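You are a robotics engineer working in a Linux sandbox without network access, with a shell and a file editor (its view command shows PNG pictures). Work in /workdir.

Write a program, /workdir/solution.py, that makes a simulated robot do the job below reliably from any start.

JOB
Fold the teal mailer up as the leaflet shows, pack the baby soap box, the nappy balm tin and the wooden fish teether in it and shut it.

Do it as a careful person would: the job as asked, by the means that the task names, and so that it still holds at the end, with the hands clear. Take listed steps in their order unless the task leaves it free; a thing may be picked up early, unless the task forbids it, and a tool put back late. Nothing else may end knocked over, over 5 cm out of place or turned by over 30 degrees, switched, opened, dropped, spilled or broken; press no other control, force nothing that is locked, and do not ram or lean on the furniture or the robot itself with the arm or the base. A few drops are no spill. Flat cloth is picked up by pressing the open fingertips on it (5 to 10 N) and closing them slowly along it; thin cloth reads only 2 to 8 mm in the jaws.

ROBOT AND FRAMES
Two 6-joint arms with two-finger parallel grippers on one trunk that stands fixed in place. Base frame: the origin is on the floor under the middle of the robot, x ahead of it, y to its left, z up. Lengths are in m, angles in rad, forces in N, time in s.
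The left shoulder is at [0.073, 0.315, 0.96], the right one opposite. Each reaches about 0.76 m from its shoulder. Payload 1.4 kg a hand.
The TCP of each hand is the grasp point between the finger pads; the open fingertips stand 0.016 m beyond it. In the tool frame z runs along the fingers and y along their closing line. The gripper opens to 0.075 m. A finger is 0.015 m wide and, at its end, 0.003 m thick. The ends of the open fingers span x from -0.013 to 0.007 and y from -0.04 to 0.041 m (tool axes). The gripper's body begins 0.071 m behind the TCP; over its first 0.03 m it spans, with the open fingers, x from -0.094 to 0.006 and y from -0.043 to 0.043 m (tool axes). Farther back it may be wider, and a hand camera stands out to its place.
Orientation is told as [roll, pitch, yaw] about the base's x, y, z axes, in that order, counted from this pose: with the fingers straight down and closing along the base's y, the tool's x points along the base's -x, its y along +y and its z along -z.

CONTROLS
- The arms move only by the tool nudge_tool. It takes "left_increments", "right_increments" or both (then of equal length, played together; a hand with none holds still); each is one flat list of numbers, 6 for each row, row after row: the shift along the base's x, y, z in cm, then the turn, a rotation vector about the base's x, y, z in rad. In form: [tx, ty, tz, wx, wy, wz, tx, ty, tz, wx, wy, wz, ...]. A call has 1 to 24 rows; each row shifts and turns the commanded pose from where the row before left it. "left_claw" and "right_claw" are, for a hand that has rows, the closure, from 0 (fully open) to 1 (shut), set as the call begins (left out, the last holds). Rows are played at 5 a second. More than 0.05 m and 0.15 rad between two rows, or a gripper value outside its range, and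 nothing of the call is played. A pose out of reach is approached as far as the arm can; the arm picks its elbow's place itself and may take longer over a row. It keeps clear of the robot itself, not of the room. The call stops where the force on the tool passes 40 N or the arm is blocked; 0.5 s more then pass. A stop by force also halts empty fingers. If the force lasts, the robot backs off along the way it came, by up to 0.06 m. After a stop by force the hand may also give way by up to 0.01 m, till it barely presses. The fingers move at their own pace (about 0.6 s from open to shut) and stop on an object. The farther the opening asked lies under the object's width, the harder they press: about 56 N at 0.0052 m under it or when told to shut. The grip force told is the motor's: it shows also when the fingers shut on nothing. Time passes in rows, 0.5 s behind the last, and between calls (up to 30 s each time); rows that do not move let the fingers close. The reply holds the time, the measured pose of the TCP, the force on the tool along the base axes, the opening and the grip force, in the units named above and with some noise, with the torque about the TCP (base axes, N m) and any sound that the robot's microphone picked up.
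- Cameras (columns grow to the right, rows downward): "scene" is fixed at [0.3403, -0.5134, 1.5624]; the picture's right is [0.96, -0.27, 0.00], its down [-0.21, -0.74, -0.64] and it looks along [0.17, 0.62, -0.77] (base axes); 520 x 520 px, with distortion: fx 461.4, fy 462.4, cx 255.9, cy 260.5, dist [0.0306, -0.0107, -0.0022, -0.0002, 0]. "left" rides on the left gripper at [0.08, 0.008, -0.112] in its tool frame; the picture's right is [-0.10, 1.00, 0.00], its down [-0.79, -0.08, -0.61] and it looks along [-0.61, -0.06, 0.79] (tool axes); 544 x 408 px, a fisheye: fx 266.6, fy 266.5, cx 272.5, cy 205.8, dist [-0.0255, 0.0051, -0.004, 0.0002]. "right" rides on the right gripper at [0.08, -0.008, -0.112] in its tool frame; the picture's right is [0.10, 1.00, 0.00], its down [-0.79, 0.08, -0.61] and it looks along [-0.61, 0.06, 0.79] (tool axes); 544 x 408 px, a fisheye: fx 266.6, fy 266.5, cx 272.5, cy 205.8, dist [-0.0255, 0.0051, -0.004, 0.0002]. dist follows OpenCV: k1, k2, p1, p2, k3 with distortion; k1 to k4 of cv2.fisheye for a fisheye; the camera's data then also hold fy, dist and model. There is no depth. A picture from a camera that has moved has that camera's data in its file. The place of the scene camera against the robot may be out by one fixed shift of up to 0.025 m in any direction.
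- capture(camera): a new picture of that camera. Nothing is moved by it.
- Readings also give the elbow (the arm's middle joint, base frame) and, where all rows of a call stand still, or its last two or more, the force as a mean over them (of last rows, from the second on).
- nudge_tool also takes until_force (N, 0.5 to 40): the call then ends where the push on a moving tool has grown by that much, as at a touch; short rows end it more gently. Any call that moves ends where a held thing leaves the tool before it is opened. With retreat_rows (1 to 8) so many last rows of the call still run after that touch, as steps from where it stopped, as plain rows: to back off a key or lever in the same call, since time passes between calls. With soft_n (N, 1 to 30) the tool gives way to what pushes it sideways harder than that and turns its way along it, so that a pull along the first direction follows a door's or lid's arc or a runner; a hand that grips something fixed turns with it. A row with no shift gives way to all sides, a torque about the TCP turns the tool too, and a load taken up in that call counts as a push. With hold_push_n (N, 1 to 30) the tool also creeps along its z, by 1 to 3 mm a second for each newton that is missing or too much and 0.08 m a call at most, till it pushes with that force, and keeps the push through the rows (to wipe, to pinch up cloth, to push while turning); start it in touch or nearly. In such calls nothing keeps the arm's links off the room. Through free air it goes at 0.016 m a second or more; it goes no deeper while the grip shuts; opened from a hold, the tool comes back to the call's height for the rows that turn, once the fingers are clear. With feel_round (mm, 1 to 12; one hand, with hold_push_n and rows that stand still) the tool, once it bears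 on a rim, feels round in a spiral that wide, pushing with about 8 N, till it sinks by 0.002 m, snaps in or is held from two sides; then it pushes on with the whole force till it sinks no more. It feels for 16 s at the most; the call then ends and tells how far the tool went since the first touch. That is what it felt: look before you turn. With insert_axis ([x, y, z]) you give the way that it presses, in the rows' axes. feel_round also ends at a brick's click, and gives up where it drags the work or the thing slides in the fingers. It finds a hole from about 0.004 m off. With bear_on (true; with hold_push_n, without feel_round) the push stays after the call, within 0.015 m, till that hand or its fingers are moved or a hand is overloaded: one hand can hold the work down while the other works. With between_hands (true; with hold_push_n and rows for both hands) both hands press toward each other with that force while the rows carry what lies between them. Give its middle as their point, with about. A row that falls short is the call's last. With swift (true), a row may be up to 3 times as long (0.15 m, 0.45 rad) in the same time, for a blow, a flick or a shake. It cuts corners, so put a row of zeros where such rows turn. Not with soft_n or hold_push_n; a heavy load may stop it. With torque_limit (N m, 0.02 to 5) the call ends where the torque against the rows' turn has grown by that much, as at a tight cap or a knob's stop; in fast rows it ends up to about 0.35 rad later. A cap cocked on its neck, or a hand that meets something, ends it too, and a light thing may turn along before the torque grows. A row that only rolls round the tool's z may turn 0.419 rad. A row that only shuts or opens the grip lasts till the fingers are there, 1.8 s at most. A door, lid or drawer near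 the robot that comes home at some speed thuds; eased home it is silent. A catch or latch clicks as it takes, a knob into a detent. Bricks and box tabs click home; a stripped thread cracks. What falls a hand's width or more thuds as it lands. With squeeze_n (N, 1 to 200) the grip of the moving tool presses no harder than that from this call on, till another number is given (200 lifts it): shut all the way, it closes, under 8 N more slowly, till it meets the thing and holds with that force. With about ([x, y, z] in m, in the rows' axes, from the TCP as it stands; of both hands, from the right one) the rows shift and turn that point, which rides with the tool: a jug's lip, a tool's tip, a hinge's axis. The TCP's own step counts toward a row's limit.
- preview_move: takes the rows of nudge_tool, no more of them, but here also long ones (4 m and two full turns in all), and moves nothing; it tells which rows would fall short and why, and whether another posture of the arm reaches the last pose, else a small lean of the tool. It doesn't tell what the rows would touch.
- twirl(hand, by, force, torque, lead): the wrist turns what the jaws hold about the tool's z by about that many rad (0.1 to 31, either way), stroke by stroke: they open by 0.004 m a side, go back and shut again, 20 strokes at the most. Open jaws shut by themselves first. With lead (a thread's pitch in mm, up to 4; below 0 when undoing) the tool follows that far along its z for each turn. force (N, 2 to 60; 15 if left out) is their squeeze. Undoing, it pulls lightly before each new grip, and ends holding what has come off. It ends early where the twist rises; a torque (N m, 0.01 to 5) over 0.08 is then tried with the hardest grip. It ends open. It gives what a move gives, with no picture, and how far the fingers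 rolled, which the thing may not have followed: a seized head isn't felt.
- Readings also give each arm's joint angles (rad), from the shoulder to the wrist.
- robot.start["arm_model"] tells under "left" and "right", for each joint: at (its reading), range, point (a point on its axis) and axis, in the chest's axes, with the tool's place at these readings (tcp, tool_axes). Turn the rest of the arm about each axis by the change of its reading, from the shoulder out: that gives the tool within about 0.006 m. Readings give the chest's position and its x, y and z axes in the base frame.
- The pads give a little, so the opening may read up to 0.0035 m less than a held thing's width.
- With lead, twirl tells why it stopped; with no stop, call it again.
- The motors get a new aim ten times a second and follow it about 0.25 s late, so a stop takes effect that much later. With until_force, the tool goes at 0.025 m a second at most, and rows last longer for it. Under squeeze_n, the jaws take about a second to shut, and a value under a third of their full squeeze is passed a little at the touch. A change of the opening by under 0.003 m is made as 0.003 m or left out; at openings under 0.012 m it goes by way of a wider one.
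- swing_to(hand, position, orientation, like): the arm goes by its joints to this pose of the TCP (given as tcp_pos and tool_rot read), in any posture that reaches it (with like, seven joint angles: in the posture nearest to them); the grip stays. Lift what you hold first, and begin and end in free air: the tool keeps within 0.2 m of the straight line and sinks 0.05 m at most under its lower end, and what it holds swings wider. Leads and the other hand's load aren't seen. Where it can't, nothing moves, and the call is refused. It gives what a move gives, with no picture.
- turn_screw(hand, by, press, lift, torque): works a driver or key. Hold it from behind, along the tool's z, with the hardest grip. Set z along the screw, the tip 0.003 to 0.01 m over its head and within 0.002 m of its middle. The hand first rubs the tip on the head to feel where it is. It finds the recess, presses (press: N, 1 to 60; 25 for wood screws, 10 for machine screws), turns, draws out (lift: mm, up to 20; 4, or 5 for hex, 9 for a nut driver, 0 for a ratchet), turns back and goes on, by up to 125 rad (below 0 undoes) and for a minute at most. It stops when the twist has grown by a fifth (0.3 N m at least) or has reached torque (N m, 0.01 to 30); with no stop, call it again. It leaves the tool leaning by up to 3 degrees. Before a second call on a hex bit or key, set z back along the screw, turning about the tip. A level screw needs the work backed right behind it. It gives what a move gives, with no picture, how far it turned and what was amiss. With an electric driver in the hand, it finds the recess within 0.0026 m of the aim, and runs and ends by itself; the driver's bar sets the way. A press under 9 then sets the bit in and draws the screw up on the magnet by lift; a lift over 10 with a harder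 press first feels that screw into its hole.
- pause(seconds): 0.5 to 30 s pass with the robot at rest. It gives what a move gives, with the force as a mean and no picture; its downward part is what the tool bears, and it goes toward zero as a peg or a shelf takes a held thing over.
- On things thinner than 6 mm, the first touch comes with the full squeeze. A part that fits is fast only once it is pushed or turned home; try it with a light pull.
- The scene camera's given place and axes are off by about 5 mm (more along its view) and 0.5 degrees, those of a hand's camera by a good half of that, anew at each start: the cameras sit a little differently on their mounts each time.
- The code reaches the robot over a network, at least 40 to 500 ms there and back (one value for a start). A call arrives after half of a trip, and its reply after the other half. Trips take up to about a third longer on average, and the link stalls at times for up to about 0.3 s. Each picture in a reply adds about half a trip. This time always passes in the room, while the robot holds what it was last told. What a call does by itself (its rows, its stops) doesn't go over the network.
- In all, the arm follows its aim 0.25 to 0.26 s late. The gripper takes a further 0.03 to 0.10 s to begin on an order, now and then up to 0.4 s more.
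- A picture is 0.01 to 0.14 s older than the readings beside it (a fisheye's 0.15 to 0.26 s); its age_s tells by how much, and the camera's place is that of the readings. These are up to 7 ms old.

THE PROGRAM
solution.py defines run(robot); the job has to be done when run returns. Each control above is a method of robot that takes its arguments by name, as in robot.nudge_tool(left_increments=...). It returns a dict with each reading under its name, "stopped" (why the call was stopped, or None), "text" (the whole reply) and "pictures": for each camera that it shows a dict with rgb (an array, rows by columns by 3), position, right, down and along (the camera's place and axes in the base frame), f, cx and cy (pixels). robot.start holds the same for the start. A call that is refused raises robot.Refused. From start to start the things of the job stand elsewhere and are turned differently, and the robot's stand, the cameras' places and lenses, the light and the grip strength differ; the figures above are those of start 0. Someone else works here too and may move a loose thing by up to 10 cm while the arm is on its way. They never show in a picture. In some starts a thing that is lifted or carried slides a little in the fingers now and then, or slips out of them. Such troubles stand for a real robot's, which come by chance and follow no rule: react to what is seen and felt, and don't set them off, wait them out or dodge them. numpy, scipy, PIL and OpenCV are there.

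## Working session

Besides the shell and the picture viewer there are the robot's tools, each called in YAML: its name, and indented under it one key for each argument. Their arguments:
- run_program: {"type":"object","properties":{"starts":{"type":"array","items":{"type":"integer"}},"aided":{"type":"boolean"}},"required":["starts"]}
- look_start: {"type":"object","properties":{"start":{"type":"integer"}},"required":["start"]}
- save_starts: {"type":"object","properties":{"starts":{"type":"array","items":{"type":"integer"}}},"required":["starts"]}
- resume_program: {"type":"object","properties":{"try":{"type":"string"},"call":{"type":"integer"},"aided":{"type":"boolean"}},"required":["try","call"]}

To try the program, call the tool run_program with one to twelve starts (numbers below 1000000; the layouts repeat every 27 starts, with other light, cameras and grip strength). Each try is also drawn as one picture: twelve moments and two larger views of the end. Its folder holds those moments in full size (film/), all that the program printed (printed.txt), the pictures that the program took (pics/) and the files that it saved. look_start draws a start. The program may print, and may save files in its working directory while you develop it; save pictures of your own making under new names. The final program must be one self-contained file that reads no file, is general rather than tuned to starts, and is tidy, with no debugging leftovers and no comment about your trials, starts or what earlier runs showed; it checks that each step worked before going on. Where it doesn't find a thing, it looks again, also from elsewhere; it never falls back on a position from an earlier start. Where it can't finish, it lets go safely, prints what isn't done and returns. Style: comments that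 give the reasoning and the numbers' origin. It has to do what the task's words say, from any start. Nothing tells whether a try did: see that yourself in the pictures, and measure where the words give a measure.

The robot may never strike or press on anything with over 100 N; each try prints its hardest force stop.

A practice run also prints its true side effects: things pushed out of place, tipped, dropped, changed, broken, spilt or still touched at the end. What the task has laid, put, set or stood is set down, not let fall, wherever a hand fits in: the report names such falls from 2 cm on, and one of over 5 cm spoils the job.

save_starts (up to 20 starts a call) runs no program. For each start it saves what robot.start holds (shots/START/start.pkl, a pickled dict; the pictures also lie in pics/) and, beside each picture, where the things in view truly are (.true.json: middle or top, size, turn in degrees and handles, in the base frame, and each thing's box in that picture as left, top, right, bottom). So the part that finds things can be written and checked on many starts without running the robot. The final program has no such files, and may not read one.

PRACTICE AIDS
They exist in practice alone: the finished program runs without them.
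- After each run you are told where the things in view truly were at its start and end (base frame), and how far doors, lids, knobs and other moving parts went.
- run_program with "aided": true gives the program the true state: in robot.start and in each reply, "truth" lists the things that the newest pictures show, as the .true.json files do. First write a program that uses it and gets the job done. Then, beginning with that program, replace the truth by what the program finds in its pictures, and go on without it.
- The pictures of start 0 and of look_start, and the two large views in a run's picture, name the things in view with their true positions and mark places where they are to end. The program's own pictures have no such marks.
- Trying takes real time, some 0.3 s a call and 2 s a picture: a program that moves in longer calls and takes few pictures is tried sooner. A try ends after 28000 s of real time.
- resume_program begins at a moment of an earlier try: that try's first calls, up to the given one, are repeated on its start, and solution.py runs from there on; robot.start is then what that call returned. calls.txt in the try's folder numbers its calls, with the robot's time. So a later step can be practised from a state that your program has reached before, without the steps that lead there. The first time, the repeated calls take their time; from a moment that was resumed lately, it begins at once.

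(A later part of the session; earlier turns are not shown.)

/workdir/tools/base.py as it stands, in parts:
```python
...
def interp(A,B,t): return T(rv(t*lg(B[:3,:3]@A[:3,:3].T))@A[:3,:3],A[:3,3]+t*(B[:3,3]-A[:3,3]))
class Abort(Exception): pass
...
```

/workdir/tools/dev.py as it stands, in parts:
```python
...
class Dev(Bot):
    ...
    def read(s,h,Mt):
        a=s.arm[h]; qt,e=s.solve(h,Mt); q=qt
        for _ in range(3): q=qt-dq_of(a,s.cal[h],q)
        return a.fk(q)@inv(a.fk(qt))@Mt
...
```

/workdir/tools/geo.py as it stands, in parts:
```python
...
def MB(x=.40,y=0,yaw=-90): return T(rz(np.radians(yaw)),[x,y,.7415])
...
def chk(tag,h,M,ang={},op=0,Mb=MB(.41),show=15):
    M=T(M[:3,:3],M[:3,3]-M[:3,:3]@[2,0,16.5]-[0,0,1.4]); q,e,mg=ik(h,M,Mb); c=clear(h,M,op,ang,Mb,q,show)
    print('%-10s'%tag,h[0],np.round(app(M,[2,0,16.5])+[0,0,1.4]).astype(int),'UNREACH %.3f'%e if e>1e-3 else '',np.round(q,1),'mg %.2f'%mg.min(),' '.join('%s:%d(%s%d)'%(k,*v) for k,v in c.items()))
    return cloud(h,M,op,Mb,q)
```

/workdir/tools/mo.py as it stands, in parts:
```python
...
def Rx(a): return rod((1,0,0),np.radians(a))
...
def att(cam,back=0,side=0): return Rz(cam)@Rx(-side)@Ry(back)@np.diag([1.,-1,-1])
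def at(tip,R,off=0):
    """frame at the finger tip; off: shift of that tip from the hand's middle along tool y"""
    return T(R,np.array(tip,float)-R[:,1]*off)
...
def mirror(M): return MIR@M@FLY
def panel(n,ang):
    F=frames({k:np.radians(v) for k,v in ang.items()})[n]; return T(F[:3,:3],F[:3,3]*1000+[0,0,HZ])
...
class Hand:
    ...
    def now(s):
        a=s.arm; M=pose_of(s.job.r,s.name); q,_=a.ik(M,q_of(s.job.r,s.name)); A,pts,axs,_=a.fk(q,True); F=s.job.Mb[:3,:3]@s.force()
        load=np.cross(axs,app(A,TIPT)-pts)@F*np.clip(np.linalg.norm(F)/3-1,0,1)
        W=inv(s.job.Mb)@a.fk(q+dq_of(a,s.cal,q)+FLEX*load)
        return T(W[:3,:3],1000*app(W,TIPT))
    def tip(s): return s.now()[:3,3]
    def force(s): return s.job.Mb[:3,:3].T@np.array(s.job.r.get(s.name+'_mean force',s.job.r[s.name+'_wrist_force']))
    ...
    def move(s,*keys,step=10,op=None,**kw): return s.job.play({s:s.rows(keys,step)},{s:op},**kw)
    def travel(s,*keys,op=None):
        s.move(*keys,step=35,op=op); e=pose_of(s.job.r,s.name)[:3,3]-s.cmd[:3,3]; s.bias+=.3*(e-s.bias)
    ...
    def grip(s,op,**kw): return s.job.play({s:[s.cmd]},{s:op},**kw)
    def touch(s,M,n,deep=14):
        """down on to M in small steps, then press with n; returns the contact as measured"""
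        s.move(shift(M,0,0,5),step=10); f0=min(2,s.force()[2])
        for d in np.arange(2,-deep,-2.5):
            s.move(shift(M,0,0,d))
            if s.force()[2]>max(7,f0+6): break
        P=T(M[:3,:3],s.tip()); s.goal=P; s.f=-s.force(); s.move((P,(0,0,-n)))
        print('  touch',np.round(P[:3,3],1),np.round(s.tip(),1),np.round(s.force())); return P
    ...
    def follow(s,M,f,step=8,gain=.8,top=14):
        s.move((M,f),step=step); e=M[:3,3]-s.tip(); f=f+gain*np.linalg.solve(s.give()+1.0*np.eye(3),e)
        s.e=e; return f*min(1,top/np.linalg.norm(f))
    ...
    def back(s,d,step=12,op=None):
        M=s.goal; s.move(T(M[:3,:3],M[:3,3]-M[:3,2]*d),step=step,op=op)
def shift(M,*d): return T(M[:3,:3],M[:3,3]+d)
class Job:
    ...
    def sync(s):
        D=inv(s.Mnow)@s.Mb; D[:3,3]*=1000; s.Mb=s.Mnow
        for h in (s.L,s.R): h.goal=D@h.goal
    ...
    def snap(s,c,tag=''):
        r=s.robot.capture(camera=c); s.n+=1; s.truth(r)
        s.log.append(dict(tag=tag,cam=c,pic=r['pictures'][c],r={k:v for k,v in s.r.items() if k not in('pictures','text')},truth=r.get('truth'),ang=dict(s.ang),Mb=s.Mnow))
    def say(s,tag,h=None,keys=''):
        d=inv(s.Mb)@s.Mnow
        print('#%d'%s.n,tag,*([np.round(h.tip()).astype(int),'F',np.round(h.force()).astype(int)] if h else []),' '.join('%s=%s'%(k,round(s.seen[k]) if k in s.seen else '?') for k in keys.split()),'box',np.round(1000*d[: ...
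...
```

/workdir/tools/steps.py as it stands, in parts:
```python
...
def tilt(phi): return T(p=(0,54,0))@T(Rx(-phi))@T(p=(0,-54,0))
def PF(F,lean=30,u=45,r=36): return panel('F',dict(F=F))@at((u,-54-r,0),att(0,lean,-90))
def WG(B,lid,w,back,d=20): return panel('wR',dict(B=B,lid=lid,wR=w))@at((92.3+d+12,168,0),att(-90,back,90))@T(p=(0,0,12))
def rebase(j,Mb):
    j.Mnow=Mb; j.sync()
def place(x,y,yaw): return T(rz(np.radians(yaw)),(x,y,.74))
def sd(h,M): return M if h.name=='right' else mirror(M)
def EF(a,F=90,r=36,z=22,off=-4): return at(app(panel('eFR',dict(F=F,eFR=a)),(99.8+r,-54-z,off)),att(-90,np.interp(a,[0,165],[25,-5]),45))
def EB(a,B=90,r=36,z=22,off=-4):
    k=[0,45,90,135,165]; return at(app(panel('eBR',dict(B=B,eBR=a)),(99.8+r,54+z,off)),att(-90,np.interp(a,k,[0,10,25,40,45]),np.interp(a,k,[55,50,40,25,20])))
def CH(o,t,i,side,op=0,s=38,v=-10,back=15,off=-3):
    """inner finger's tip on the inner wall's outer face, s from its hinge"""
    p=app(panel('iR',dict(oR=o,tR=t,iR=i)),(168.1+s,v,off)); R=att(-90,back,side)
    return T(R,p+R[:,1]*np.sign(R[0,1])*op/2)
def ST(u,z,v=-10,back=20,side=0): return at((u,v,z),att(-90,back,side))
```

resume_program:
  try: "036_start9"
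  call: 87
  aided: true

```text
start 9: the program ran to its end; ended at 155 s after 33 calls; force stops 0; side effects: gift mailer front is still touched; picture: runs/052_start9/film.png
truly, at the start (base frame, m): teal mailer middle [0.333, 0.003, 0.741], turned -91.0 degrees; baby soap box middle [0.469, 0.451, 0.749], turned 64.0 degrees; teal mailer inside top [0.337, 0.003, 0.743], turned -91.0 degrees; nappy balm tin middle [0.491, 0.267, 0.749], turned -99.0 degrees; wooden fish teether middle [0.286, -0.413, 0.749], turned 152.0 degrees; teal mailer right outer wall middle [0.33, -0.13, 0.741], turned to -0.0 degrees (shut 90.0, open 0.0); teal mailer right wall top middle [0.329, -0.162, 0.741], turned to 0.0 degrees (shut 90.0, open 0.0); teal mailer right front ear middle [0.249, -0.119, 0.741], turned to -0.0 degrees (shut 90.0, open 0.0); teal mailer right back ear middle [0.412, -0.123, 0.741], turned to 0.0 degrees (shut 90.0, open 0.0); teal mailer right inner wall middle [0.329, -0.194, 0.741], turned to 0.0 degrees (shut 90.0, open 0.0); teal mailer front wall middle [0.25, 0.005, 0.741], turned to 0.0 degrees (shut 90.0, open 0.0); teal mailer back wall middle [0.416, 0.001, 0.741], turned to -0.0 degrees (shut 90.0, open 0.0); teal mailer left wall top middle [0.337, 0.167, 0.741], turned to 0.0 degrees (shut 90.0, open 0.0); teal mailer left outer wall middle [0.336, 0.135, 0.741], turned to -0.0 degrees (shut 90.0, open 0.0); teal mailer left front ear middle [0.254, 0.128, 0.741], turned to -0.0 degrees (shut 90.0, open 0.0); teal mailer left inner wall middle [0.338, 0.199, 0.741], turned to 0.0 degrees (shut 90.0, open 0.0)
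truly, at the end (base frame, m): teal mailer middle [0.418, 0.002, 0.742], turned -89.0 degrees; baby soap box middle [0.469, 0.451, 0.749], turned 64.0 degrees; teal mailer inside top [0.422, 0.002, 0.743], turned -89.0 degrees; nappy balm tin middle [0.491, 0.267, 0.749], turned -99.0 degrees; wooden fish teether middle [0.286, -0.413, 0.749], turned 152.0 degrees; teal mailer front wall middle [0.363, 0.001, 0.77], turned to 87.8 degrees (shut 90.0, open 0.0); teal mailer right front ear middle [0.365, -0.123, 0.769], turned to 0.0 degrees (shut 90.0, open 0.0); teal mailer right outer wall middle [0.42, -0.131, 0.742], turned to 0.6 degrees (shut 90.0, open 0.0); teal mailer back wall middle [0.479, 0.003, 0.77], turned to 74.7 degrees (shut 90.0, open 0.0); teal mailer right wall top middle [0.421, -0.163, 0.742], turned to -0.0 degrees (shut 90.0, open 0.0); teal mailer right back ear middle [0.487, -0.12, 0.766], turned to -15.4 degrees (shut 90.0, open 0.0); teal mailer right inner wall middle [0.421, -0.195, 0.742], turned to -0.0 degrees (shut 90.0, open 0.0); teal mailer lid middle [0.52, 0.004, 0.838], turned to -24.4 degrees (shut 90.0, open 0.0); teal mailer right lid wing middle [0.52, -0.109, 0.841], turned to 10.1 degrees (shut 90.0, open 0.0); teal mailer left front ear middle [0.361, 0.125, 0.769], turned to 0.1 degrees (shut 90.0, open 0.0); teal mailer left lid wing middle [0.519, 0.117, 0.839], turned to 0.1 degrees (shut 90.0, open 0.0)
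truly, parts that move: teal mailer right outer wall turns from 90 (shut) to 0 (open) degrees: -0 at the start, -0 to 0.8 on the way, 0.6 at the end; teal mailer right wall top turns from 90 (shut) to 0 (open) degrees: 0 at the start, 0 to 0 on the way, -0 at the end; teal mailer right front ear turns from 90 (shut) to 0 (open) degrees: -0 at the start, -0 to -0 on the way, 0 at the end; teal mailer right back ear turns from 90 (shut) to 0 (open) degrees: 0 at the start, -26.3 to 0 on the way, -15.4 at the end; teal mailer right inner wall turns from 90 (shut) to 0 (open) degrees: 0 at the start, 0 to 0 on the way, -0 at the end; teal mailer front wall turns from 90 (shut) to 0 (open) degrees: 0 at the start, 0 to 115.9 on the way, 87.8 at the end; teal mailer back wall turns from 90 (shut) to 0 (open) degrees: -0 at the start, -0 to 86.3 on the way, 74.7 at the end; teal mailer left wall top turns from 90 (shut) to 0 (open) degrees: 0 at the start, 0 to 0 on the way, -0 at the end
state 110.5_0.3166_0.0397_0.7531_0.4569_-0.1267_0.8536.pkl 0.0003 110.5
#6 free [190 -32 192] F [0 2 0] B=82 lid=-22 wR=10 F=1 box [0 0] 0
#10 tipped [  0 183  52] F [-2 -5  1] B=72 lid=-25 wR=10 F=? box [ 1 23] 0
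[([0.393, 0.013, 0.787], 41)]
0.0024
#16 pinch [ 45 -40 113] F [1 0 1] B=72 lid=-25 wR=10 F=1 box [ 1 25] 0
#19 free [ 44 -40 113] F [ 1 -1  1] B=72 lid=? wR=? F=1 box [ 1 25] 0
#21 F [ 39 -48  54] F [ 0 -3  2] B=74 lid=-25 wR=10 F=76 box [-5  7] 1
  touch [ 38.3 -48.1  36.8] [ 38.5 -51.1  35.1] [ 2. -2.  5.]
r 35.39301477817612
#29 down [ 38 -51  35] F [ 2 -2  5] B=74 lid=-25 wR=10 F=89 box [-5  6] 0
#30 over [ 44 -30  30] F [ 0 -6  5] B=75 lid=-24 wR=10 F=116 box [-2 10] 0
#33 held [ 42 -46  37] F [-3  3  7] B=75 lid=-24 wR=10 F=88 eBR=-15 eBL=? box [-2  8] 1
calls 33 {'F': 88, 'B': 75, 'lid': -24, 'eBR': -15, 'wR': 10, 'eBL': -18}
```

```bash
cd /workdir; cat >> tools/steps.py <<'E'
def ears(j,h,B=78):
    S=lambda M: sd(h,M); s=h.name[0].upper(); K='F B eF%s eB%s'%(s,s)
    h.travel(S(shift(EF(-25),20,0,70)),op=0); h.move(S(EF(-25)),step=15)
    h.move(*[S(EF(x)) for x in np.linspace(0,172,9)],step=10); j.snap('scene'); j.say('front',h,K)
    h.move(S(EF(130)),S(EF(100)),S(EF(75)),S(shift(EF(70),20,0,60)),step=15)
    h.travel(S(at((190,40,85),att(-90,0,55))),S(shift(EB(-45,B,z=26,r=36),45,10,25))); h.move(S(EB(-45,B,z=26,r=36)),step=15); j.snap(h.name); j.say('at',h,K)
    h.move(*[S(EB(x,B+4)) for x in np.linspace(-20,172,10)],step=10); j.snap('scene'); j.say('back',h,K)
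    h.move(S(EB(130,B)),S(EB(100,B)),S(EB(70,B)),step=15); j.snap('scene'); j.say('off',h,K)
def upright(j,h):
    S=lambda M: sd(h,M); A=att(-90,0,50)
    h.move(S(at((135,45,33),A)),S(at((130,82,33),A)),S(at((88,80,35),A)),step=15); h.move(S(at((88,56,35),A)),step=6); j.snap('scene'); j.say('push',h,'F B')
    h.move(S(at((90,72,35),A)),step=4); h.move(S(at((140,75,45),A)),step=15); j.snap('scene'); j.say('up',h,'F B')
def chain(j,h,g):
    S=lambda M: sd(h,M); s=h.name[0].upper(); K='F B eF{0} eB{0} o{0} t{0} i{0}'.format(s)
    P=g.now(); G=g.goal; Hd=lambda ph: shift(G,*(app(tilt(ph),(0,-54,0))-(0,-54,0)))
    h.travel(S(at((250,-30,60),att(-90,10,45)))); h.move(S(at((240,-30,7),att(-90,10,45))))
    g.move(Hd(0),Hd(10),Hd(20)); j.snap('scene'); j.say('tilted',g,K)
    h.move(S(at((208,-30,7),att(-90,10,45))),S(at((208,-30,17),att(-90,10,45)))); g.move(Hd(10),(Hd(0),(0,0,-10))); j.snap('scene'); j.say('flat',g,K); j.sync()
    h.move(S(CH(25,0,0,45,v=-20)),S(CH(40,0,0,40)))
    h.move(S(CH(55,0,0,30,44)),op=44,step=7)
    h.move(S(CH(75,0,0,25,44)),S(CH(92,0,0,20,44))); j.snap('scene'); j.say('90',h,K)
    h.move(S(CH(92,25,0,15,44)),S(CH(92,50,0,10,44))); j.snap('scene'); j.say('t50',h,K)
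    h.move(S(CH(92,70,0,5,44)),S(CH(90,90,0,0,44))); j.snap('scene'); j.snap(h.name,'t90'); j.say('t90',h,K)
    h.move(S(CH(90,90,30,0,44))); j.snap('scene'); j.say('i30',h,K)
    h.move(S(ST(83,25))); j.snap('scene'); j.snap(h.name,'down'); j.say('down',h,K)
    h.move(S(ST(91,23)),op=27,step=4); j.snap('scene'); j.say('27',h,K)
    h.move(S(ST(100,22)),op=0,step=4); j.snap('scene'); j.snap(h.name,'shut'); j.say('shut',h,K); print(j.r[h.name+'_opening'])
E
cat > solution.py <<'E'
import sys; sys.path.insert(0,'/workdir/tools')
from steps import *
@guarded
def run(j,L,R):
    j.snap('scene'); j.sync(); ears(j,L); upright(j,L); j.sync(); chain(j,L,R)
E
```

```text
(no output)
```

resume_program:
  try: "052_start9"
  call: 118
  aided: true

```text
start 9: the program ran to its end; ended at 215 s after 45 calls; force stops 0; side effects: gift mailer front is still touched; gift mailer left side is still touched; gift mailer left inner is still touched; picture: runs/053_start9/film.png
truly, at the start (base frame, m): teal mailer middle [0.333, 0.003, 0.741], turned -91.0 degrees; baby soap box middle [0.469, 0.451, 0.749], turned 64.0 degrees; teal mailer inside top [0.337, 0.003, 0.743], turned -91.0 degrees; nappy balm tin middle [0.491, 0.267, 0.749], turned -99.0 degrees; wooden fish teether middle [0.286, -0.413, 0.749], turned 152.0 degrees; teal mailer right outer wall middle [0.33, -0.13, 0.741], turned to -0.0 degrees (shut 90.0, open 0.0); teal mailer right wall top middle [0.329, -0.162, 0.741], turned to 0.0 degrees (shut 90.0, open 0.0); teal mailer right front ear middle [0.249, -0.119, 0.741], turned to -0.0 degrees (shut 90.0, open 0.0); teal mailer right back ear middle [0.412, -0.123, 0.741], turned to 0.0 degrees (shut 90.0, open 0.0); teal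 mailer right inner wall middle [0.329, -0.194, 0.741], turned to 0.0 degrees (shut 90.0, open 0.0); teal mailer front wall middle [0.25, 0.005, 0.741], turned to 0.0 degrees (shut 90.0, open 0.0); teal mailer back wall middle [0.416, 0.001, 0.741], turned to -0.0 degrees (shut 90.0, open 0.0); teal mailer left wall top middle [0.337, 0.167, 0.741], turned to 0.0 degrees (shut 90.0, open 0.0); teal mailer left outer wall middle [0.336, 0.135, 0.741], turned to -0.0 degrees (shut 90.0, open 0.0); teal mailer left front ear middle [0.254, 0.128, 0.741], turned to -0.0 degrees (shut 90.0, open 0.0); teal mailer left inner wall middle [0.338, 0.199, 0.741], turned to 0.0 degrees (shut 90.0, open 0.0)
truly, at the end (base frame, m): teal mailer middle [0.411, -0.01, 0.741], turned -91.0 degrees; baby soap box middle [0.469, 0.451, 0.749], turned 64.0 degrees; teal mailer inside top [0.415, -0.01, 0.743], turned -91.0 degrees; nappy balm tin middle [0.491, 0.267, 0.749], turned -99.0 degrees; wooden fish teether middle [0.286, -0.413, 0.749], turned 152.0 degrees; teal mailer left inner wall middle [0.413, 0.087, 0.775], turned to 123.7 degrees (shut 90.0, open 0.0); teal mailer left outer wall middle [0.413, 0.093, 0.771], turned to 90.5 degrees (shut 90.0, open 0.0); teal mailer left front ear middle [0.382, 0.09, 0.769], turned to 89.9 degrees (shut 90.0, open 0.0); teal mailer left wall top middle [0.413, 0.09, 0.802], turned to 55.1 degrees (shut 90.0, open 0.0); teal mailer left back ear middle [0.45, 0.089, 0.774], turned to 90.0 degrees (shut 90.0, open 0.0); teal mailer front wall middle [0.357, -0.009, 0.77], turned to 89.5 degrees (shut 90.0, open 0.0); teal mailer right front ear middle [0.354, -0.133, 0.769], turned to 0.0 degrees (shut 90.0, open 0.0); teal mailer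 right outer wall middle [0.408, -0.143, 0.742], turned to 0.5 degrees (shut 90.0, open 0.0); teal mailer back wall middle [0.471, -0.012, 0.77], turned to 77.3 degrees (shut 90.0, open 0.0); teal mailer left lid wing middle [0.513, 0.101, 0.84], turned to 0.3 degrees (shut 90.0, open 0.0); teal mailer right wall top middle [0.407, -0.175, 0.742], turned to -0.0 degrees (shut 90.0, open 0.0)
truly, parts that move: teal mailer right outer wall turns from 90 (shut) to 0 (open) degrees: -0 at the start, -0 to 0.8 on the way, 0.5 at the end; teal mailer right wall top turns from 90 (shut) to 0 (open) degrees: 0 at the start, 0 to 0 on the way, -0 at the end; teal mailer right front ear turns from 90 (shut) to 0 (open) degrees: -0 at the start, -0 to -0 on the way, 0 at the end; teal mailer right back ear turns from 90 (shut) to 0 (open) degrees: 0 at the start, -26.3 to 0 on the way, -15.4 at the end; teal mailer right inner wall turns from 90 (shut) to 0 (open) degrees: 0 at the start, 0 to 0 on the way, -0 at the end; teal mailer front wall turns from 90 (shut) to 0 (open) degrees: 0 at the start, 0 to 115.9 on the way, 89.5 at the end; teal mailer back wall turns from 90 (shut) to 0 (open) degrees: -0 at the start, -0 to 86.3 on the way, 77.3 at the end; teal mailer left wall top turns from 90 (shut) to 0 (open) degrees: 0 at the start, 0 to 64.2 on the way, 55.1 at the end
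state 153.9_0.3937_0.2105_0.9573_0.3581_-0.0478_0.7961.pkl 0.0004 153.9
#5 front [-66 -41  23] F [-1 -2  0] F=88 B=75 eFL=166 eBL=-16 box [0 0] 0
#9 at [-122   85   19] F [ 0  3 -1] F=88 B=75 eFL=87 eBL=-16 box [1 0] 0
#11 back [-65  45  24] F [-2 -2  2] F=88 B=69 eFL=87 eBL=160 box [ 1 -1] 0
#13 off [-116   27   31] F [ 0 -3  1] F=88 B=69 eFL=87 eBL=83 box [ 1 -1] 0
#16 push [-91  68  34] F [-3  6 -1] F=88 B=84 box [5 1] -2
#19 up [-140   75   47] F [ 1 -4  2] F=88 B=76 box [5 0] -2
#23 tilted [ 43 -55  73] F [ 0  0 -3] F=70 B=76 eFL=87 eBL=83 oL=0 tL=0 iL=0 box [-1 -3] 1
#26 flat [ 49 -63  36] F [ 4 -1 12] F=90 B=76 eFL=87 eBL=83 oL=8 tL=6 iL=5 box [ 7 -7] 0
#30 90 [-125  -10   96] F [-2 -2  0] F=90 B=76 eFL=89 eBL=88 oL=87 tL=7 iL=6 box [0 0] 0
#32 t50 [-94 -10  87] F [-2  1  2] F=90 B=76 eFL=90 eBL=92 oL=90 tL=36 iL=14 box [0 0] 0
#35 t90 [-84 -11  64] F [-3 -3  4] F=90 B=76 eFL=90 eBL=97 oL=90 tL=63 iL=25 box [0 0] 0
#37 i30 [-85  -9  46] F [0 1 3] F=90 B=76 eFL=90 eBL=97 oL=90 tL=64 iL=52 box [0 0] 0
#40 down [-82  -9  26] F [1 3 0] F=90 B=76 eFL=90 eBL=94 oL=90 tL=58 iL=79 box [0 0] 0
#42 27 [-91  -7  26] F [3 2 3] F=90 B=76 eFL=90 eBL=92 oL=90 tL=51 iL=103 box [0 0] 0
#45 shut [-100   -7   24] F [1 1 4] F=90 B=77 eFL=90 eBL=90 oL=90 tL=55 iL=124 box [0 0] 0
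0.0084
calls 45 {'F': 90, 'B': 77, 'lid': -27, 'eBR': -15, 'wR': 10, 'eFL': 90, 'eBL': 90, 'oL': 90, 'tL': 55, 'iL': 124}
```

```bash
cd /workdir; tail -5 runs/053_start9/calls.txt; cat > solution.py <<'E'
import sys; sys.path.insert(0,'/workdir/tools')
from steps import *
@guarded
def run(j,L,R):
    j.snap('scene'); j.sync(); K='F B eFL eBL oL tL iL'; S=mirror
    L.grip(15); L.move(S(ST(98,42))); j.snap('scene'); j.say('loose',L,K)
    L.grip(0,squeeze_n=10); j.snap('scene'); j.say('light',L,K); print(j.r['left_opening'],j.r['left_finger_force'])
    for n in (10,16,22,28):
        L.move((S(ST(100,38)),(0,0,-n))); j.snap('scene'); j.say('down %d'%n,L,K); print(j.r['left_opening'])
    j.snap('left','pressed')
    L.move(S(ST(100,L.tip()[2]))); L.grip(30); j.snap('scene'); j.snap('left','open'); j.say('open',L,K)
E
```

```text
159 212.0 s nudge_tool
160 212.2 s capture
161 213.7 s nudge_tool
162 213.9 s capture
163 214.3 s capture
```

resume_program:
  try: "053_start9"
  call: 161
  aided: true

```text
start 9: the program ran to its end; ended at 229 s after 19 calls; force stops 0; side effects: gift mailer front is still touched; gift mailer left inner is still touched; picture: runs/054_start9/film.png
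truly, at the start (base frame, m): teal mailer middle [0.333, 0.003, 0.741], turned -91.0 degrees; baby soap box middle [0.469, 0.451, 0.749], turned 64.0 degrees; teal mailer inside top [0.337, 0.003, 0.743], turned -91.0 degrees; nappy balm tin middle [0.491, 0.267, 0.749], turned -99.0 degrees; wooden fish teether middle [0.286, -0.413, 0.749], turned 152.0 degrees; teal mailer right outer wall middle [0.33, -0.13, 0.741], turned to -0.0 degrees (shut 90.0, open 0.0); teal mailer right wall top middle [0.329, -0.162, 0.741], turned to 0.0 degrees (shut 90.0, open 0.0); teal mailer right front ear middle [0.249, -0.119, 0.741], turned to -0.0 degrees (shut 90.0, open 0.0); teal mailer right back ear middle [0.412, -0.123, 0.741], turned to 0.0 degrees (shut 90.0, open 0.0); teal mailer right inner wall middle [0.329, -0.194, 0.741], turned to 0.0 degrees (shut 90.0, open 0.0); teal mailer front wall middle [0.25, 0.005, 0.741], turned to 0.0 degrees (shut 90.0, open 0.0); teal mailer back wall middle [0.416, 0.001, 0.741], turned to -0.0 degrees (shut 90.0, open 0.0); teal mailer left wall top middle [0.337, 0.167, 0.741], turned to 0.0 degrees (shut 90.0, open 0.0); teal mailer left outer wall middle [0.336, 0.135, 0.741], turned to -0.0 degrees (shut 90.0, open 0.0); teal mailer left front ear middle [0.254, 0.128, 0.741], turned to -0.0 degrees (shut 90.0, open 0.0); teal mailer left inner wall middle [0.338, 0.199, 0.741], turned to 0.0 degrees (shut 90.0, open 0.0)
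truly, at the end (base frame, m): teal mailer middle [0.407, -0.003, 0.741], turned -90.0 degrees; baby soap box middle [0.469, 0.451, 0.749], turned 64.0 degrees; teal mailer inside top [0.411, -0.003, 0.743], turned -90.0 degrees; nappy balm tin middle [0.491, 0.267, 0.749], turned -99.0 degrees; wooden fish teether middle [0.286, -0.413, 0.749], turned 152.0 degrees; teal mailer left inner wall middle [0.406, 0.085, 0.778], turned to 107.0 degrees (shut 90.0, open 0.0); teal mailer left outer wall middle [0.406, 0.101, 0.771], turned to 88.9 degrees (shut 90.0, open 0.0); teal mailer left wall top middle [0.406, 0.099, 0.802], turned to 49.1 degrees (shut 90.0, open 0.0); teal mailer left front ear middle [0.375, 0.097, 0.769], turned to 89.4 degrees (shut 90.0, open 0.0); teal mailer left back ear middle [0.441, 0.098, 0.773], turned to 89.2 degrees (shut 90.0, open 0.0); teal mailer front wall middle [0.352, -0.003, 0.77], turned to 89.6 degrees (shut 90.0, open 0.0); teal mailer right front ear middle [0.353, -0.127, 0.769], turned to 0.0 degrees (shut 90.0, open 0.0); teal mailer right outer wall middle [0.407, -0.135, 0.742], turned to 0.9 degrees (shut 90.0, open 0.0); teal mailer back wall middle [0.465, -0.002, 0.77], turned to 80.5 degrees (shut 90.0, open 0.0); teal mailer left lid wing middle [0.5, 0.111, 0.842], turned to 0.3 degrees (shut 90.0, open 0.0); teal mailer right wall top middle [0.407, -0.167, 0.742], turned to -0.0 degrees (shut 90.0, open 0.0)
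truly, parts that move: teal mailer right outer wall turns from 90 (shut) to 0 (open) degrees: -0 at the start, -0 to 2.6 on the way, 0.9 at the end; teal mailer right wall top turns from 90 (shut) to 0 (open) degrees: 0 at the start, 0 to 0 on the way, -0 at the end; teal mailer right front ear turns from 90 (shut) to 0 (open) degrees: -0 at the start, -0 to -0 on the way, 0 at the end; teal mailer right back ear turns from 90 (shut) to 0 (open) degrees: 0 at the start, -15.4 to 0 on the way, -15.4 at the end; teal mailer right inner wall turns from 90 (shut) to 0 (open) degrees: 0 at the start, 0 to 0 on the way, -0 at the end; teal mailer front wall turns from 90 (shut) to 0 (open) degrees: 0 at the start, 0 to 91.6 on the way, 89.6 at the end; teal mailer back wall turns from 90 (shut) to 0 (open) degrees: -0 at the start, -0 to 84.2 on the way, 80.5 at the end; teal mailer left wall top turns from 90 (shut) to 0 (open) degrees: 0 at the start, 0 to 64.2 on the way, 49.1 at the end
state 213.7_0.4000_0.0836_0.7827_0.3500_-0.0548_0.7956.pkl 0.0004 213.7
#4 loose [-103  -14   34] F [ 0  2 -9] F=92 B=78 eFL=90 eBL=90 oL=90 tL=45 iL=122 box [-8 -2] 1
#6 light [-103  -14   34] F [ 0  1 -9] F=92 B=79 eFL=90 eBL=90 oL=90 tL=46 iL=122 box [-8 -2] 1
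0.0154 7.4
#8 down 10 [-105  -16   32] F [ 0  1 -1] F=91 B=79 eFL=90 eBL=90 oL=90 tL=50 iL=123 box [-9 -4] 1
0.0126
#10 down 16 [-106  -18   28] F [2 4 0] F=90 B=80 eFL=90 eBL=90 oL=90 tL=54 iL=122 box [-10  -5] 3
0.0105
#12 down 22 [-108  -22   24] F [-1  0  3] F=90 B=80 eFL=90 eBL=90 oL=90 tL=56 iL=122 box [-10  -6] 3
0.0101
#14 down 28 [-108  -22   24] F [-1  1  8] F=90 B=80 eFL=90 eBL=90 oL=90 tL=58 iL=120 box [-10  -6] 3
0.0095
#19 open [-100  -11   24] F [0 1 0] F=90 B=80 eFL=89 eBL=? oL=89 tL=49 iL=107 box [-8 -4] 2
calls 19 {'F': 90, 'B': 80, 'lid': -27, 'eBR': -15, 'wR': 10, 'eFL': 89, 'eBL': 90, 'oL': 89, 'tL': 49, 'iL': 107}
```

```bash
cd /workdir; python3 - <<'E'
import re
s=open('tools/steps.py').read()
a=s.index('def upright'); b=s.index('def chain')
s=s[:a]+'''def upright(j,h):
    S=lambda M: sd(h,M); A=att(-90,0,60)
    h.move(S(at((135,45,40),A)),S(at((135,85,40),A)),S(at((85,83,45),A)),step=15); h.move(S(at((85,62,46),A)),(S(at((85,58,46),A)),(0,-3,0)),step=6); j.snap('scene'); j.say('push',h,'F B lid')
    h.move(S(at((85,64,46),A)),step=2); j.snap('scene'); j.say('ease',h,'F B lid'); h.move(S(at((85,74,45),A)),step=2); j.snap('scene'); j.say('ease',h,'F B lid'); h.move(S(at((140,78,55),A)),step=15); j.snap('scene'); j.say('up',h,'F B lid')
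'''+s[b:]
open('tools/steps.py','w').write(s)
E
cat > solution.py <<'E'
import sys; sys.path.insert(0,'/workdir/tools')
from steps import *
@guarded
def run(j,L,R):
    j.snap('scene'); j.sync(); upright(j,L); j.sync(); chain(j,L,R)
    L.grip(36); j.snap('scene'); j.snap('left','open'); j.say('open',L,'F B oL tL iL')
E
sed -n 129,133p runs/053_start9/calls.txt
```

```text
129 176.2 s capture
130 178.6 s nudge_tool
131 178.9 s capture
132 181.6 s nudge_tool
133 183.1 s nudge_tool
```

resume_program:
  try: "053_start9"
  call: 130
  aided: true

```text
start 9: the program ran to its end; ended at 219 s after 39 calls; force stops 0; side effects: gift mailer front is still touched; gift mailer left inner is still touched; picture: runs/055_start9/film.png
truly, at the start (base frame, m): teal mailer middle [0.333, 0.003, 0.741], turned -91.0 degrees; baby soap box middle [0.469, 0.451, 0.749], turned 64.0 degrees; teal mailer inside top [0.337, 0.003, 0.743], turned -91.0 degrees; nappy balm tin middle [0.491, 0.267, 0.749], turned -99.0 degrees; wooden fish teether middle [0.286, -0.413, 0.749], turned 152.0 degrees; teal mailer right outer wall middle [0.33, -0.13, 0.741], turned to -0.0 degrees (shut 90.0, open 0.0); teal mailer right wall top middle [0.329, -0.162, 0.741], turned to 0.0 degrees (shut 90.0, open 0.0); teal mailer right front ear middle [0.249, -0.119, 0.741], turned to -0.0 degrees (shut 90.0, open 0.0); teal mailer right back ear middle [0.412, -0.123, 0.741], turned to 0.0 degrees (shut 90.0, open 0.0); teal mailer right inner wall middle [0.329, -0.194, 0.741], turned to 0.0 degrees (shut 90.0, open 0.0); teal mailer front wall middle [0.25, 0.005, 0.741], turned to 0.0 degrees (shut 90.0, open 0.0); teal mailer back wall middle [0.416, 0.001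, 0.741], turned to -0.0 degrees (shut 90.0, open 0.0); teal mailer left wall top middle [0.337, 0.167, 0.741], turned to 0.0 degrees (shut 90.0, open 0.0); teal mailer left outer wall middle [0.336, 0.135, 0.741], turned to -0.0 degrees (shut 90.0, open 0.0); teal mailer left front ear middle [0.254, 0.128, 0.741], turned to -0.0 degrees (shut 90.0, open 0.0); teal mailer left inner wall middle [0.338, 0.199, 0.741], turned to 0.0 degrees (shut 90.0, open 0.0)
truly, at the end (base frame, m): teal mailer middle [0.411, -0.01, 0.741], turned -91.0 degrees; baby soap box middle [0.469, 0.451, 0.749], turned 64.0 degrees; teal mailer inside top [0.415, -0.01, 0.743], turned -91.0 degrees; nappy balm tin middle [0.491, 0.267, 0.749], turned -99.0 degrees; wooden fish teether middle [0.286, -0.413, 0.749], turned 152.0 degrees; teal mailer left inner wall middle [0.413, 0.076, 0.779], turned to 108.0 degrees (shut 90.0, open 0.0); teal mailer left outer wall middle [0.414, 0.093, 0.771], turned to 89.0 degrees (shut 90.0, open 0.0); teal mailer left front ear middle [0.383, 0.09, 0.769], turned to 89.4 degrees (shut 90.0, open 0.0); teal mailer left wall top middle [0.414, 0.091, 0.802], turned to 46.8 degrees (shut 90.0, open 0.0); teal mailer left back ear middle [0.449, 0.089, 0.773], turned to 89.2 degrees (shut 90.0, open 0.0); teal mailer front wall middle [0.357, -0.009, 0.77], turned to 89.5 degrees (shut 90.0, open 0.0); teal mailer right front ear middle [0.355, -0.133, 0.769], turned to 0.0 degrees (shut 90.0, open 0.0); teal mailer right outer wall middle [0.409, -0.143, 0.742], turned to 0.5 degrees (shut 90.0, open 0.0); teal mailer back wall middle [0.471, -0.012, 0.77], turned to 79.0 degrees (shut 90.0, open 0.0); teal mailer left lid wing middle [0.509, 0.101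, 0.842], turned to 1.3 degrees (shut 90.0, open 0.0); teal mailer right wall top middle [0.408, -0.175, 0.742], turned to -0.0 degrees (shut 90.0, open 0.0)
truly, parts that move: teal mailer right outer wall turns from 90 (shut) to 0 (open) degrees: -0 at the start, -0 to 0.6 on the way, 0.5 at the end; teal mailer right wall top turns from 90 (shut) to 0 (open) degrees: 0 at the start, 0 to 0 on the way, -0 at the end; teal mailer right front ear turns from 90 (shut) to 0 (open) degrees: -0 at the start, -0 to -0 on the way, 0 at the end; teal mailer right back ear turns from 90 (shut) to 0 (open) degrees: 0 at the start, -15.4 to 0 on the way, -15.3 at the end; teal mailer right inner wall turns from 90 (shut) to 0 (open) degrees: 0 at the start, 0 to 0 on the way, -0 at the end; teal mailer front wall turns from 90 (shut) to 0 (open) degrees: 0 at the start, 0 to 89.6 on the way, 89.5 at the end; teal mailer back wall turns from 90 (shut) to 0 (open) degrees: -0 at the start, -0 to 92.6 on the way, 79 at the end; teal mailer left wall top turns from 90 (shut) to 0 (open) degrees: 0 at the start, 0 to 67.3 on the way, 46.8 at the end
state 178.6_0.4368_0.1278_0.7910_0.3573_-0.0483_0.7958.pkl 0.0003 178.6
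#4 push [-86  58  44] F [-2  0  0] F=89 B=93 lid=-24 box [5 0] -1
#6 ease [-86  63  44] F [-1 -5  1] F=89 B=88 lid=-24 box [5 0] -2
#8 ease [-85  72  44] F [ 0 -4  0] F=90 B=81 lid=-24 box [5 0] -2
#10 up [-140   77   55] F [ 0 -6  2] F=88 B=80 lid=? box [5 0] -2
#14 tilted [ 42 -53  73] F [-1 -1 -2] F=70 B=78 eFL=87 eBL=83 oL=0 tL=0 iL=0 box [-2 -2] 1
#17 flat [ 48 -62  37] F [ 3 -2 14] F=90 B=77 eFL=87 eBL=83 oL=8 tL=6 iL=5 box [ 7 -6] 0
#21 90 [-126  -11   97] F [-2 -1 -1] F=90 B=77 eFL=89 eBL=88 oL=86 tL=6 iL=6 box [0 0] 0
#23 t50 [-94 -11  86] F [-3 -3  2] F=90 B=77 eFL=90 eBL=92 oL=90 tL=36 iL=14 box [0 0] 0
#26 t90 [-82  -9  65] F [-2  0  4] F=90 B=77 eFL=90 eBL=? oL=90 tL=64 iL=24 box [0 0] 0
#28 i30 [-84  -8  47] F [2 1 4] F=90 B=77 eFL=90 eBL=? oL=90 tL=67 iL=48 box [0 0] 0
#31 down [-82  -9  27] F [0 2 2] F=90 B=77 eFL=90 eBL=? oL=90 tL=62 iL=74 box [0 0] 0
#33 27 [-91  -7  25] F [1 2 4] F=90 B=78 eFL=90 eBL=? oL=90 tL=56 iL=99 box [0 0] 0
#36 shut [-100   -8   24] F [-2 -2  5] F=90 B=78 eFL=90 eBL=? oL=90 tL=57 iL=122 box [0 0] 0
0.008
#39 open [-97  -8  23] F [1 1 2] F=90 B=79 oL=89 tL=47 iL=108 box [0 0] 0
calls 39 {'F': 90, 'B': 79, 'lid': -24, 'eBR': -15, 'wR': 10, 'eFL': 89, 'eBL': 96, 'oL': 89, 'tL': 47, 'iL': 108, 'wL': 1}
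```

```bash
cd /workdir; cat > solution.py <<'E'
import sys; sys.path.insert(0,'/workdir/tools')
from steps import *
@guarded
def run(j,L,R):
    w=j.ang['wR']; K='B lid wR eBR'
    L.move(shift(L.goal,0,0,25)); H=at((-20,-38,4),att(180,15,45)); L.travel(shift(H,0,0,25)); L.touch(H,22); j.snap('scene'); j.sync()
    R.move(WG(0,0,w,17)); R.grip(0); f=np.zeros(3); du=0
    for k in ((18,-3,44,17),(38,-12,40,14),(58,-24,34,5),(80,-35,26,-8),(100,-42,16,-18),(120,-47,6,-24),(140,-52,-4,-28),(155,-58,-12,-28),(168,-66,-16,-28),(176,-72,-16,-28),(176,-72,-16,-28)):
        f=R.follow(shift(WG(*k),du,0,0),f,top=24); f[0]=0; du+=.25*R.force()[0]*(abs(R.force()[0])>3); j.snap('scene','up'); j.say('up%d'%k[0],R,K); print('   e',np.round(R.e),'f',np.round(f),round(du))
    j.snap('right','over'); j.snap('left','over')
    R.move((shift(WG(150,-58,-10,-26),du,0,0),f/3),shift(WG(120,-44,5,-22),du,0,0),WG(100,-36,25,-14),WG(90,-33,45,-5),step=10)
    R.grip(25); R.back(45); j.snap('scene'); j.snap('right'); j.say('free',R,K)
E
```

```text
(no output)
```

resume_program:
  try: "033_start9"
  call: 55
  aided: true

```text
start 9: the program ran to its end; ended at 120 s after 42 calls; force stops 0; side effects: gift mailer is still touched; picture: runs/056_start9/film.png
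truly, at the start (base frame, m): teal mailer middle [0.333, 0.003, 0.741], turned -91.0 degrees; baby soap box middle [0.469, 0.451, 0.749], turned 64.0 degrees; teal mailer inside top [0.337, 0.003, 0.743], turned -91.0 degrees; nappy balm tin middle [0.491, 0.267, 0.749], turned -99.0 degrees; wooden fish teether middle [0.286, -0.413, 0.749], turned 152.0 degrees; teal mailer right outer wall middle [0.33, -0.13, 0.741], turned to -0.0 degrees (shut 90.0, open 0.0); teal mailer right wall top middle [0.329, -0.162, 0.741], turned to 0.0 degrees (shut 90.0, open 0.0); teal mailer right front ear middle [0.249, -0.119, 0.741], turned to -0.0 degrees (shut 90.0, open 0.0); teal mailer right back ear middle [0.412, -0.123, 0.741], turned to 0.0 degrees (shut 90.0, open 0.0); teal mailer right inner wall middle [0.329, -0.194, 0.741], turned to 0.0 degrees (shut 90.0, open 0.0); teal mailer front wall middle [0.25, 0.005, 0.741], turned to 0.0 degrees (shut 90.0, open 0.0); teal mailer back wall middle [0.416, 0.001, 0.741], turned to -0.0 degrees (shut 90.0, open 0.0); teal mailer left wall top middle [0.337, 0.167, 0.741], turned to 0.0 degrees (shut 90.0, open 0.0); teal mailer left outer wall middle [0.336, 0.135, 0.741], turned to -0.0 degrees (shut 90.0, open 0.0); teal mailer left front ear middle [0.254, 0.128, 0.741], turned to -0.0 degrees (shut 90.0, open 0.0); teal mailer left inner wall middle [0.338, 0.199, 0.741], turned to 0.0 degrees (shut 90.0, open 0.0)
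truly, at the end (base frame, m): teal mailer middle [0.369, 0.008, 0.741], turned -90.0 degrees; baby soap box middle [0.469, 0.451, 0.749], turned 64.0 degrees; teal mailer inside top [0.373, 0.008, 0.743], turned -90.0 degrees; nappy balm tin middle [0.491, 0.267, 0.749], turned -99.0 degrees; wooden fish teether middle [0.286, -0.413, 0.749], turned 152.0 degrees; teal mailer front wall middle [0.287, 0.009, 0.742], turned to 1.3 degrees (shut 90.0, open 0.0); teal mailer right lid wing middle [0.443, -0.105, 0.85], turned to 13.3 degrees (shut 90.0, open 0.0); teal mailer back wall middle [0.424, 0.008, 0.771], turned to 88.3 degrees (shut 90.0, open 0.0); teal mailer left front ear middle [0.288, 0.132, 0.742], turned to 0.1 degrees (shut 90.0, open 0.0); teal mailer left outer wall middle [0.37, 0.141, 0.742], turned to 0.1 degrees (shut 90.0, open 0.0); teal mailer right back ear middle [0.44, -0.109, 0.769], turned to -42.0 degrees (shut 90.0, open 0.0); teal mailer left back ear middle [0.441, 0.126, 0.769], turned to -42.0 degrees (shut 90.0, open 0.0); teal mailer lid middle [0.447, 0.008, 0.847], turned to -23.3 degrees (shut 90.0, open 0.0); teal mailer left wall top middle [0.37, 0.173, 0.742], turned to -0.0 degrees (shut 90.0, open 0.0); teal mailer right wall top middle [0.369, -0.156, 0.742], turned to -0.0 degrees (shut 90.0, open 0.0); teal mailer right outer wall middle [0.369, -0.124, 0.742], turned to 0.1 degrees (shut 90.0, open 0.0)
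truly, parts that move: teal mailer right outer wall turns from 90 (shut) to 0 (open) degrees: -0 at the start, -0 to 0.2 on the way, 0.1 at the end; teal mailer right wall top turns from 90 (shut) to 0 (open) degrees: 0 at the start, 0 to 0 on the way, -0 at the end; teal mailer right front ear turns from 90 (shut) to 0 (open) degrees: -0 at the start, -0 to -0 on the way, 0 at the end; teal mailer right back ear turns from 90 (shut) to 0 (open) degrees: 0 at the start, -78.9 to 0.1 on the way, -42 at the end; teal mailer right inner wall turns from 90 (shut) to 0 (open) degrees: 0 at the start, 0 to 0 on the way, -0 at the end; teal mailer front wall turns from 90 (shut) to 0 (open) degrees: 0 at the start, 0 to 3.5 on the way, 1.3 at the end; teal mailer back wall turns from 90 (shut) to 0 (open) degrees: -0 at the start, -0 to 161.5 on the way, 88.3 at the end; teal mailer left wall top turns from 90 (shut) to 0 (open) degrees: 0 at the start, 0 to 0 on the way, -0 at the end
state 76.8_0.3336_0.0696_0.7599_0.5418_-0.1164_0.7828.pkl 0.0004 76.8
  touch [-16.9 -29.1   7.3] [-16.4 -30.3   5.8] [ 1. -1. 21.]
#15 up18 [110 164  43] F [-2  5 -5] B=13 lid=2 wR=45 eBR=0 box [0 0] 0
   e [-3. -1.  6.] f [ 0. -1.  1.] 0
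#17 up38 [111 152  69] F [-5  5 -8] B=25 lid=-3 wR=42 eBR=0 box [0 0] 0
   e [-3. -5.  6.] f [ 0. -2.  3.] -1
#19 up58 [112 134  86] F [-2  4 -8] B=37 lid=-6 wR=37 eBR=0 box [0 0] 0
   e [-4. -8.  5.] f [ 0. -4.  5.] -1
#21 up80 [114 110 100] F [ 0  5 -6] B=53 lid=-7 wR=29 eBR=0 box [0 0] 0
   e [ -5. -14.   3.] f [ 0. -6.  5.] -1
#23 up100 [118  83 106] F [ 6  8 -4] B=75 lid=-11 wR=19 eBR=0 box [0 0] 0
   e [ -7. -16.  -0.] f [ 0. -9.  5.] 0
#25 up120 [117  54 110] F [12  8  4] B=95 lid=-16 wR=8 eBR=0 box [-2  0] 0
   e [ -4. -16.  -9.] f [  0. -12.   2.] 3
#27 up140 [117  13  93] F [9 9 0] B=134 lid=-44 wR=-3 eBR=0 box [-4 -1] 0
   e [-0. -1. -4.] f [  0. -12.   0.] 5
#29 up155 [115   0  87] F [ 6  6 12] B=143 lid=-44 wR=-10 eBR=-18 box [-4 -1] 0
   e [  3.   0. -11.] f [  0. -12.  -3.] 7
#31 up168 [115  -6  80] F [10  8 21] B=153 lid=-50 wR=-13 eBR=-48 box [-4 -1] 0
   e [  5.  -1. -16.] f [  0. -11.  -8.] 9
#33 up176 [116 -12  70] F [ 6  7 23] B=161 lid=-55 wR=-14 eBR=-79 box [-4 -1] 0
   e [  7.   2. -14.] f [  0. -11. -13.] 11
#35 up176 [115 -14  68] F [-2  5 20] B=162 lid=-56 wR=-14 eBR=-79 box [-4 -1] 0
   e [  9.   4. -12.] f [  0. -10. -16.] 11
#42 free [138  49 135] F [-1  3 -1] B=88 lid=-23 wR=13 eBR=-42 box [-4 -1] -1
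calls 42 {'F': 1, 'B': 88, 'lid': -23, 'eBR': -42, 'wR': 13, 'eBL': -42}
```

```bash
cd /workdir; cat >> tools/steps.py <<'E'
def front(j,L,R,pv=85,B=80):
    K='B lid wR F'
    R.travel(at((190,-30,190),att(0,25,-20)),op=64); j.snap('scene'); j.sync(); j.say('free',R,K)
    def D(phi): return T(p=(0,pv,0))@T(Rx(-phi))@T(p=(0,-pv,0))
    A=att(180,15,45); A2=att(180,25,20)
    def lidp(phi,off,A,lid=-27): return T(A,(D(phi)@panel('lid',dict(B=B,lid=lid))@[0,190,off,1])[:3])
    L.move(shift(L.goal,0,0,12)); L.travel(at((0,10,90),A),lidp(0,45,A)); L.move(*[lidp(p,3,interp(T(A),T(A2),p/45)[:3,:3]) for p in (0,10,20,30,45)],step=8); j.snap('scene','tip'); j.say('tipped',L,K)
    print([ (t['centre'],t['tilt']) for t in j.log[-1]['truth'] if t['name']=='teal mailer'])
    G=lambda k: D(45)@PF(0,30,45,32+k)
    R.travel(G(60)); j.snap('right','prefork'); R.move(G(0)); j.snap('right','fork'); R.grip(0); print(j.r['right_opening']); j.snap('scene','pinch'); j.say('pinch',R,K)
    if j.r['right_opening']<.001: raise Abort()
    L.back(50); L.travel(at((-200,30,200),att(200,20,20)))
    rebase(j,place(.41,0,-90)); H=lambda phi,F,z=0,r=36: shift(tilt(phi)@PF(F,r=r),0,0,z)
    R.move(H(45,0,25),H(35,25,20),H(22,55,12),H(8,80,8),H(0,90,12)); j.snap('scene','F'); j.say('F',R,K)
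    P=R.touch(H(0,90),8); r=P[2,3]-1.4; print('r',r)
    R.move((H(0,105,r=r),(0,2,-8)),(H(0,118,r=r),(0,4,-8)),step=6); j.say('over',R,K)
    R.move((H(0,90,r=r),(0,0,-10))); j.snap('scene','held'); j.snap('left','held'); j.say('held',R,K+' eBR eBL')
E
sed -i 's/shift(EB(-45,B,z=26,r=36),45,10,25))); h.move(S(EB(-45,B,z=26,r=36))/shift(EB(-62,B,z=26,r=36),45,30,25))); h.move(S(shift(EB(-62,B,z=26,r=36),0,25,0)),S(EB(-62,B,z=26,r=36))/; s/np.linspace(-20,172,10)/np.linspace(-40,172,11)/' tools/steps.py
cat > solution.py <<'E'
import sys; sys.path.insert(0,'/workdir/tools')
from steps import *
@guarded
def run(j,L,R):
    front(j,L,R); j.sync(); ears(j,L,80); upright(j,L); j.sync(); chain(j,L,R)
    L.grip(36); j.snap('scene'); j.snap('left','open'); j.say('open',L,'F B oL tL iL')
E
cat > /tmp/t.py <<'E'
import sys; sys.path.insert(0,'/workdir/tools')
from geo import *; from steps import *
Mb=MB(.41,0,-90); A=dict(F=88,B=80,lid=-25,eFL=88,eBL=-42)
for M in (at((190,40,85),att(-90,0,55)),shift(EB(-62,80,z=26),45,30,25),shift(EB(-62,80,z=26),0,25,0),EB(-62,80,z=26)): chk('e','left',mirror(M),A,0,Mb)
E
python3 /tmp/t.py
```

```text
e          l [-190   40   85]  [-0.1  0.9  1.4  1.   0.6 -0.2] mg 0.58 
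e          l [-158  122   46]  [-0.   1.3  0.8  1.1  0.6 -0. ] mg 0.44 
e          l [-113  117   21]  [0.1 1.3 0.9 0.8 0.6 0.1] mg 0.58 
e          l [-113   92   21]  [0.1 1.2 1.2 0.7 0.6 0.1] mg 0.58 eBL:0(f-127) wL:11(body90)
```

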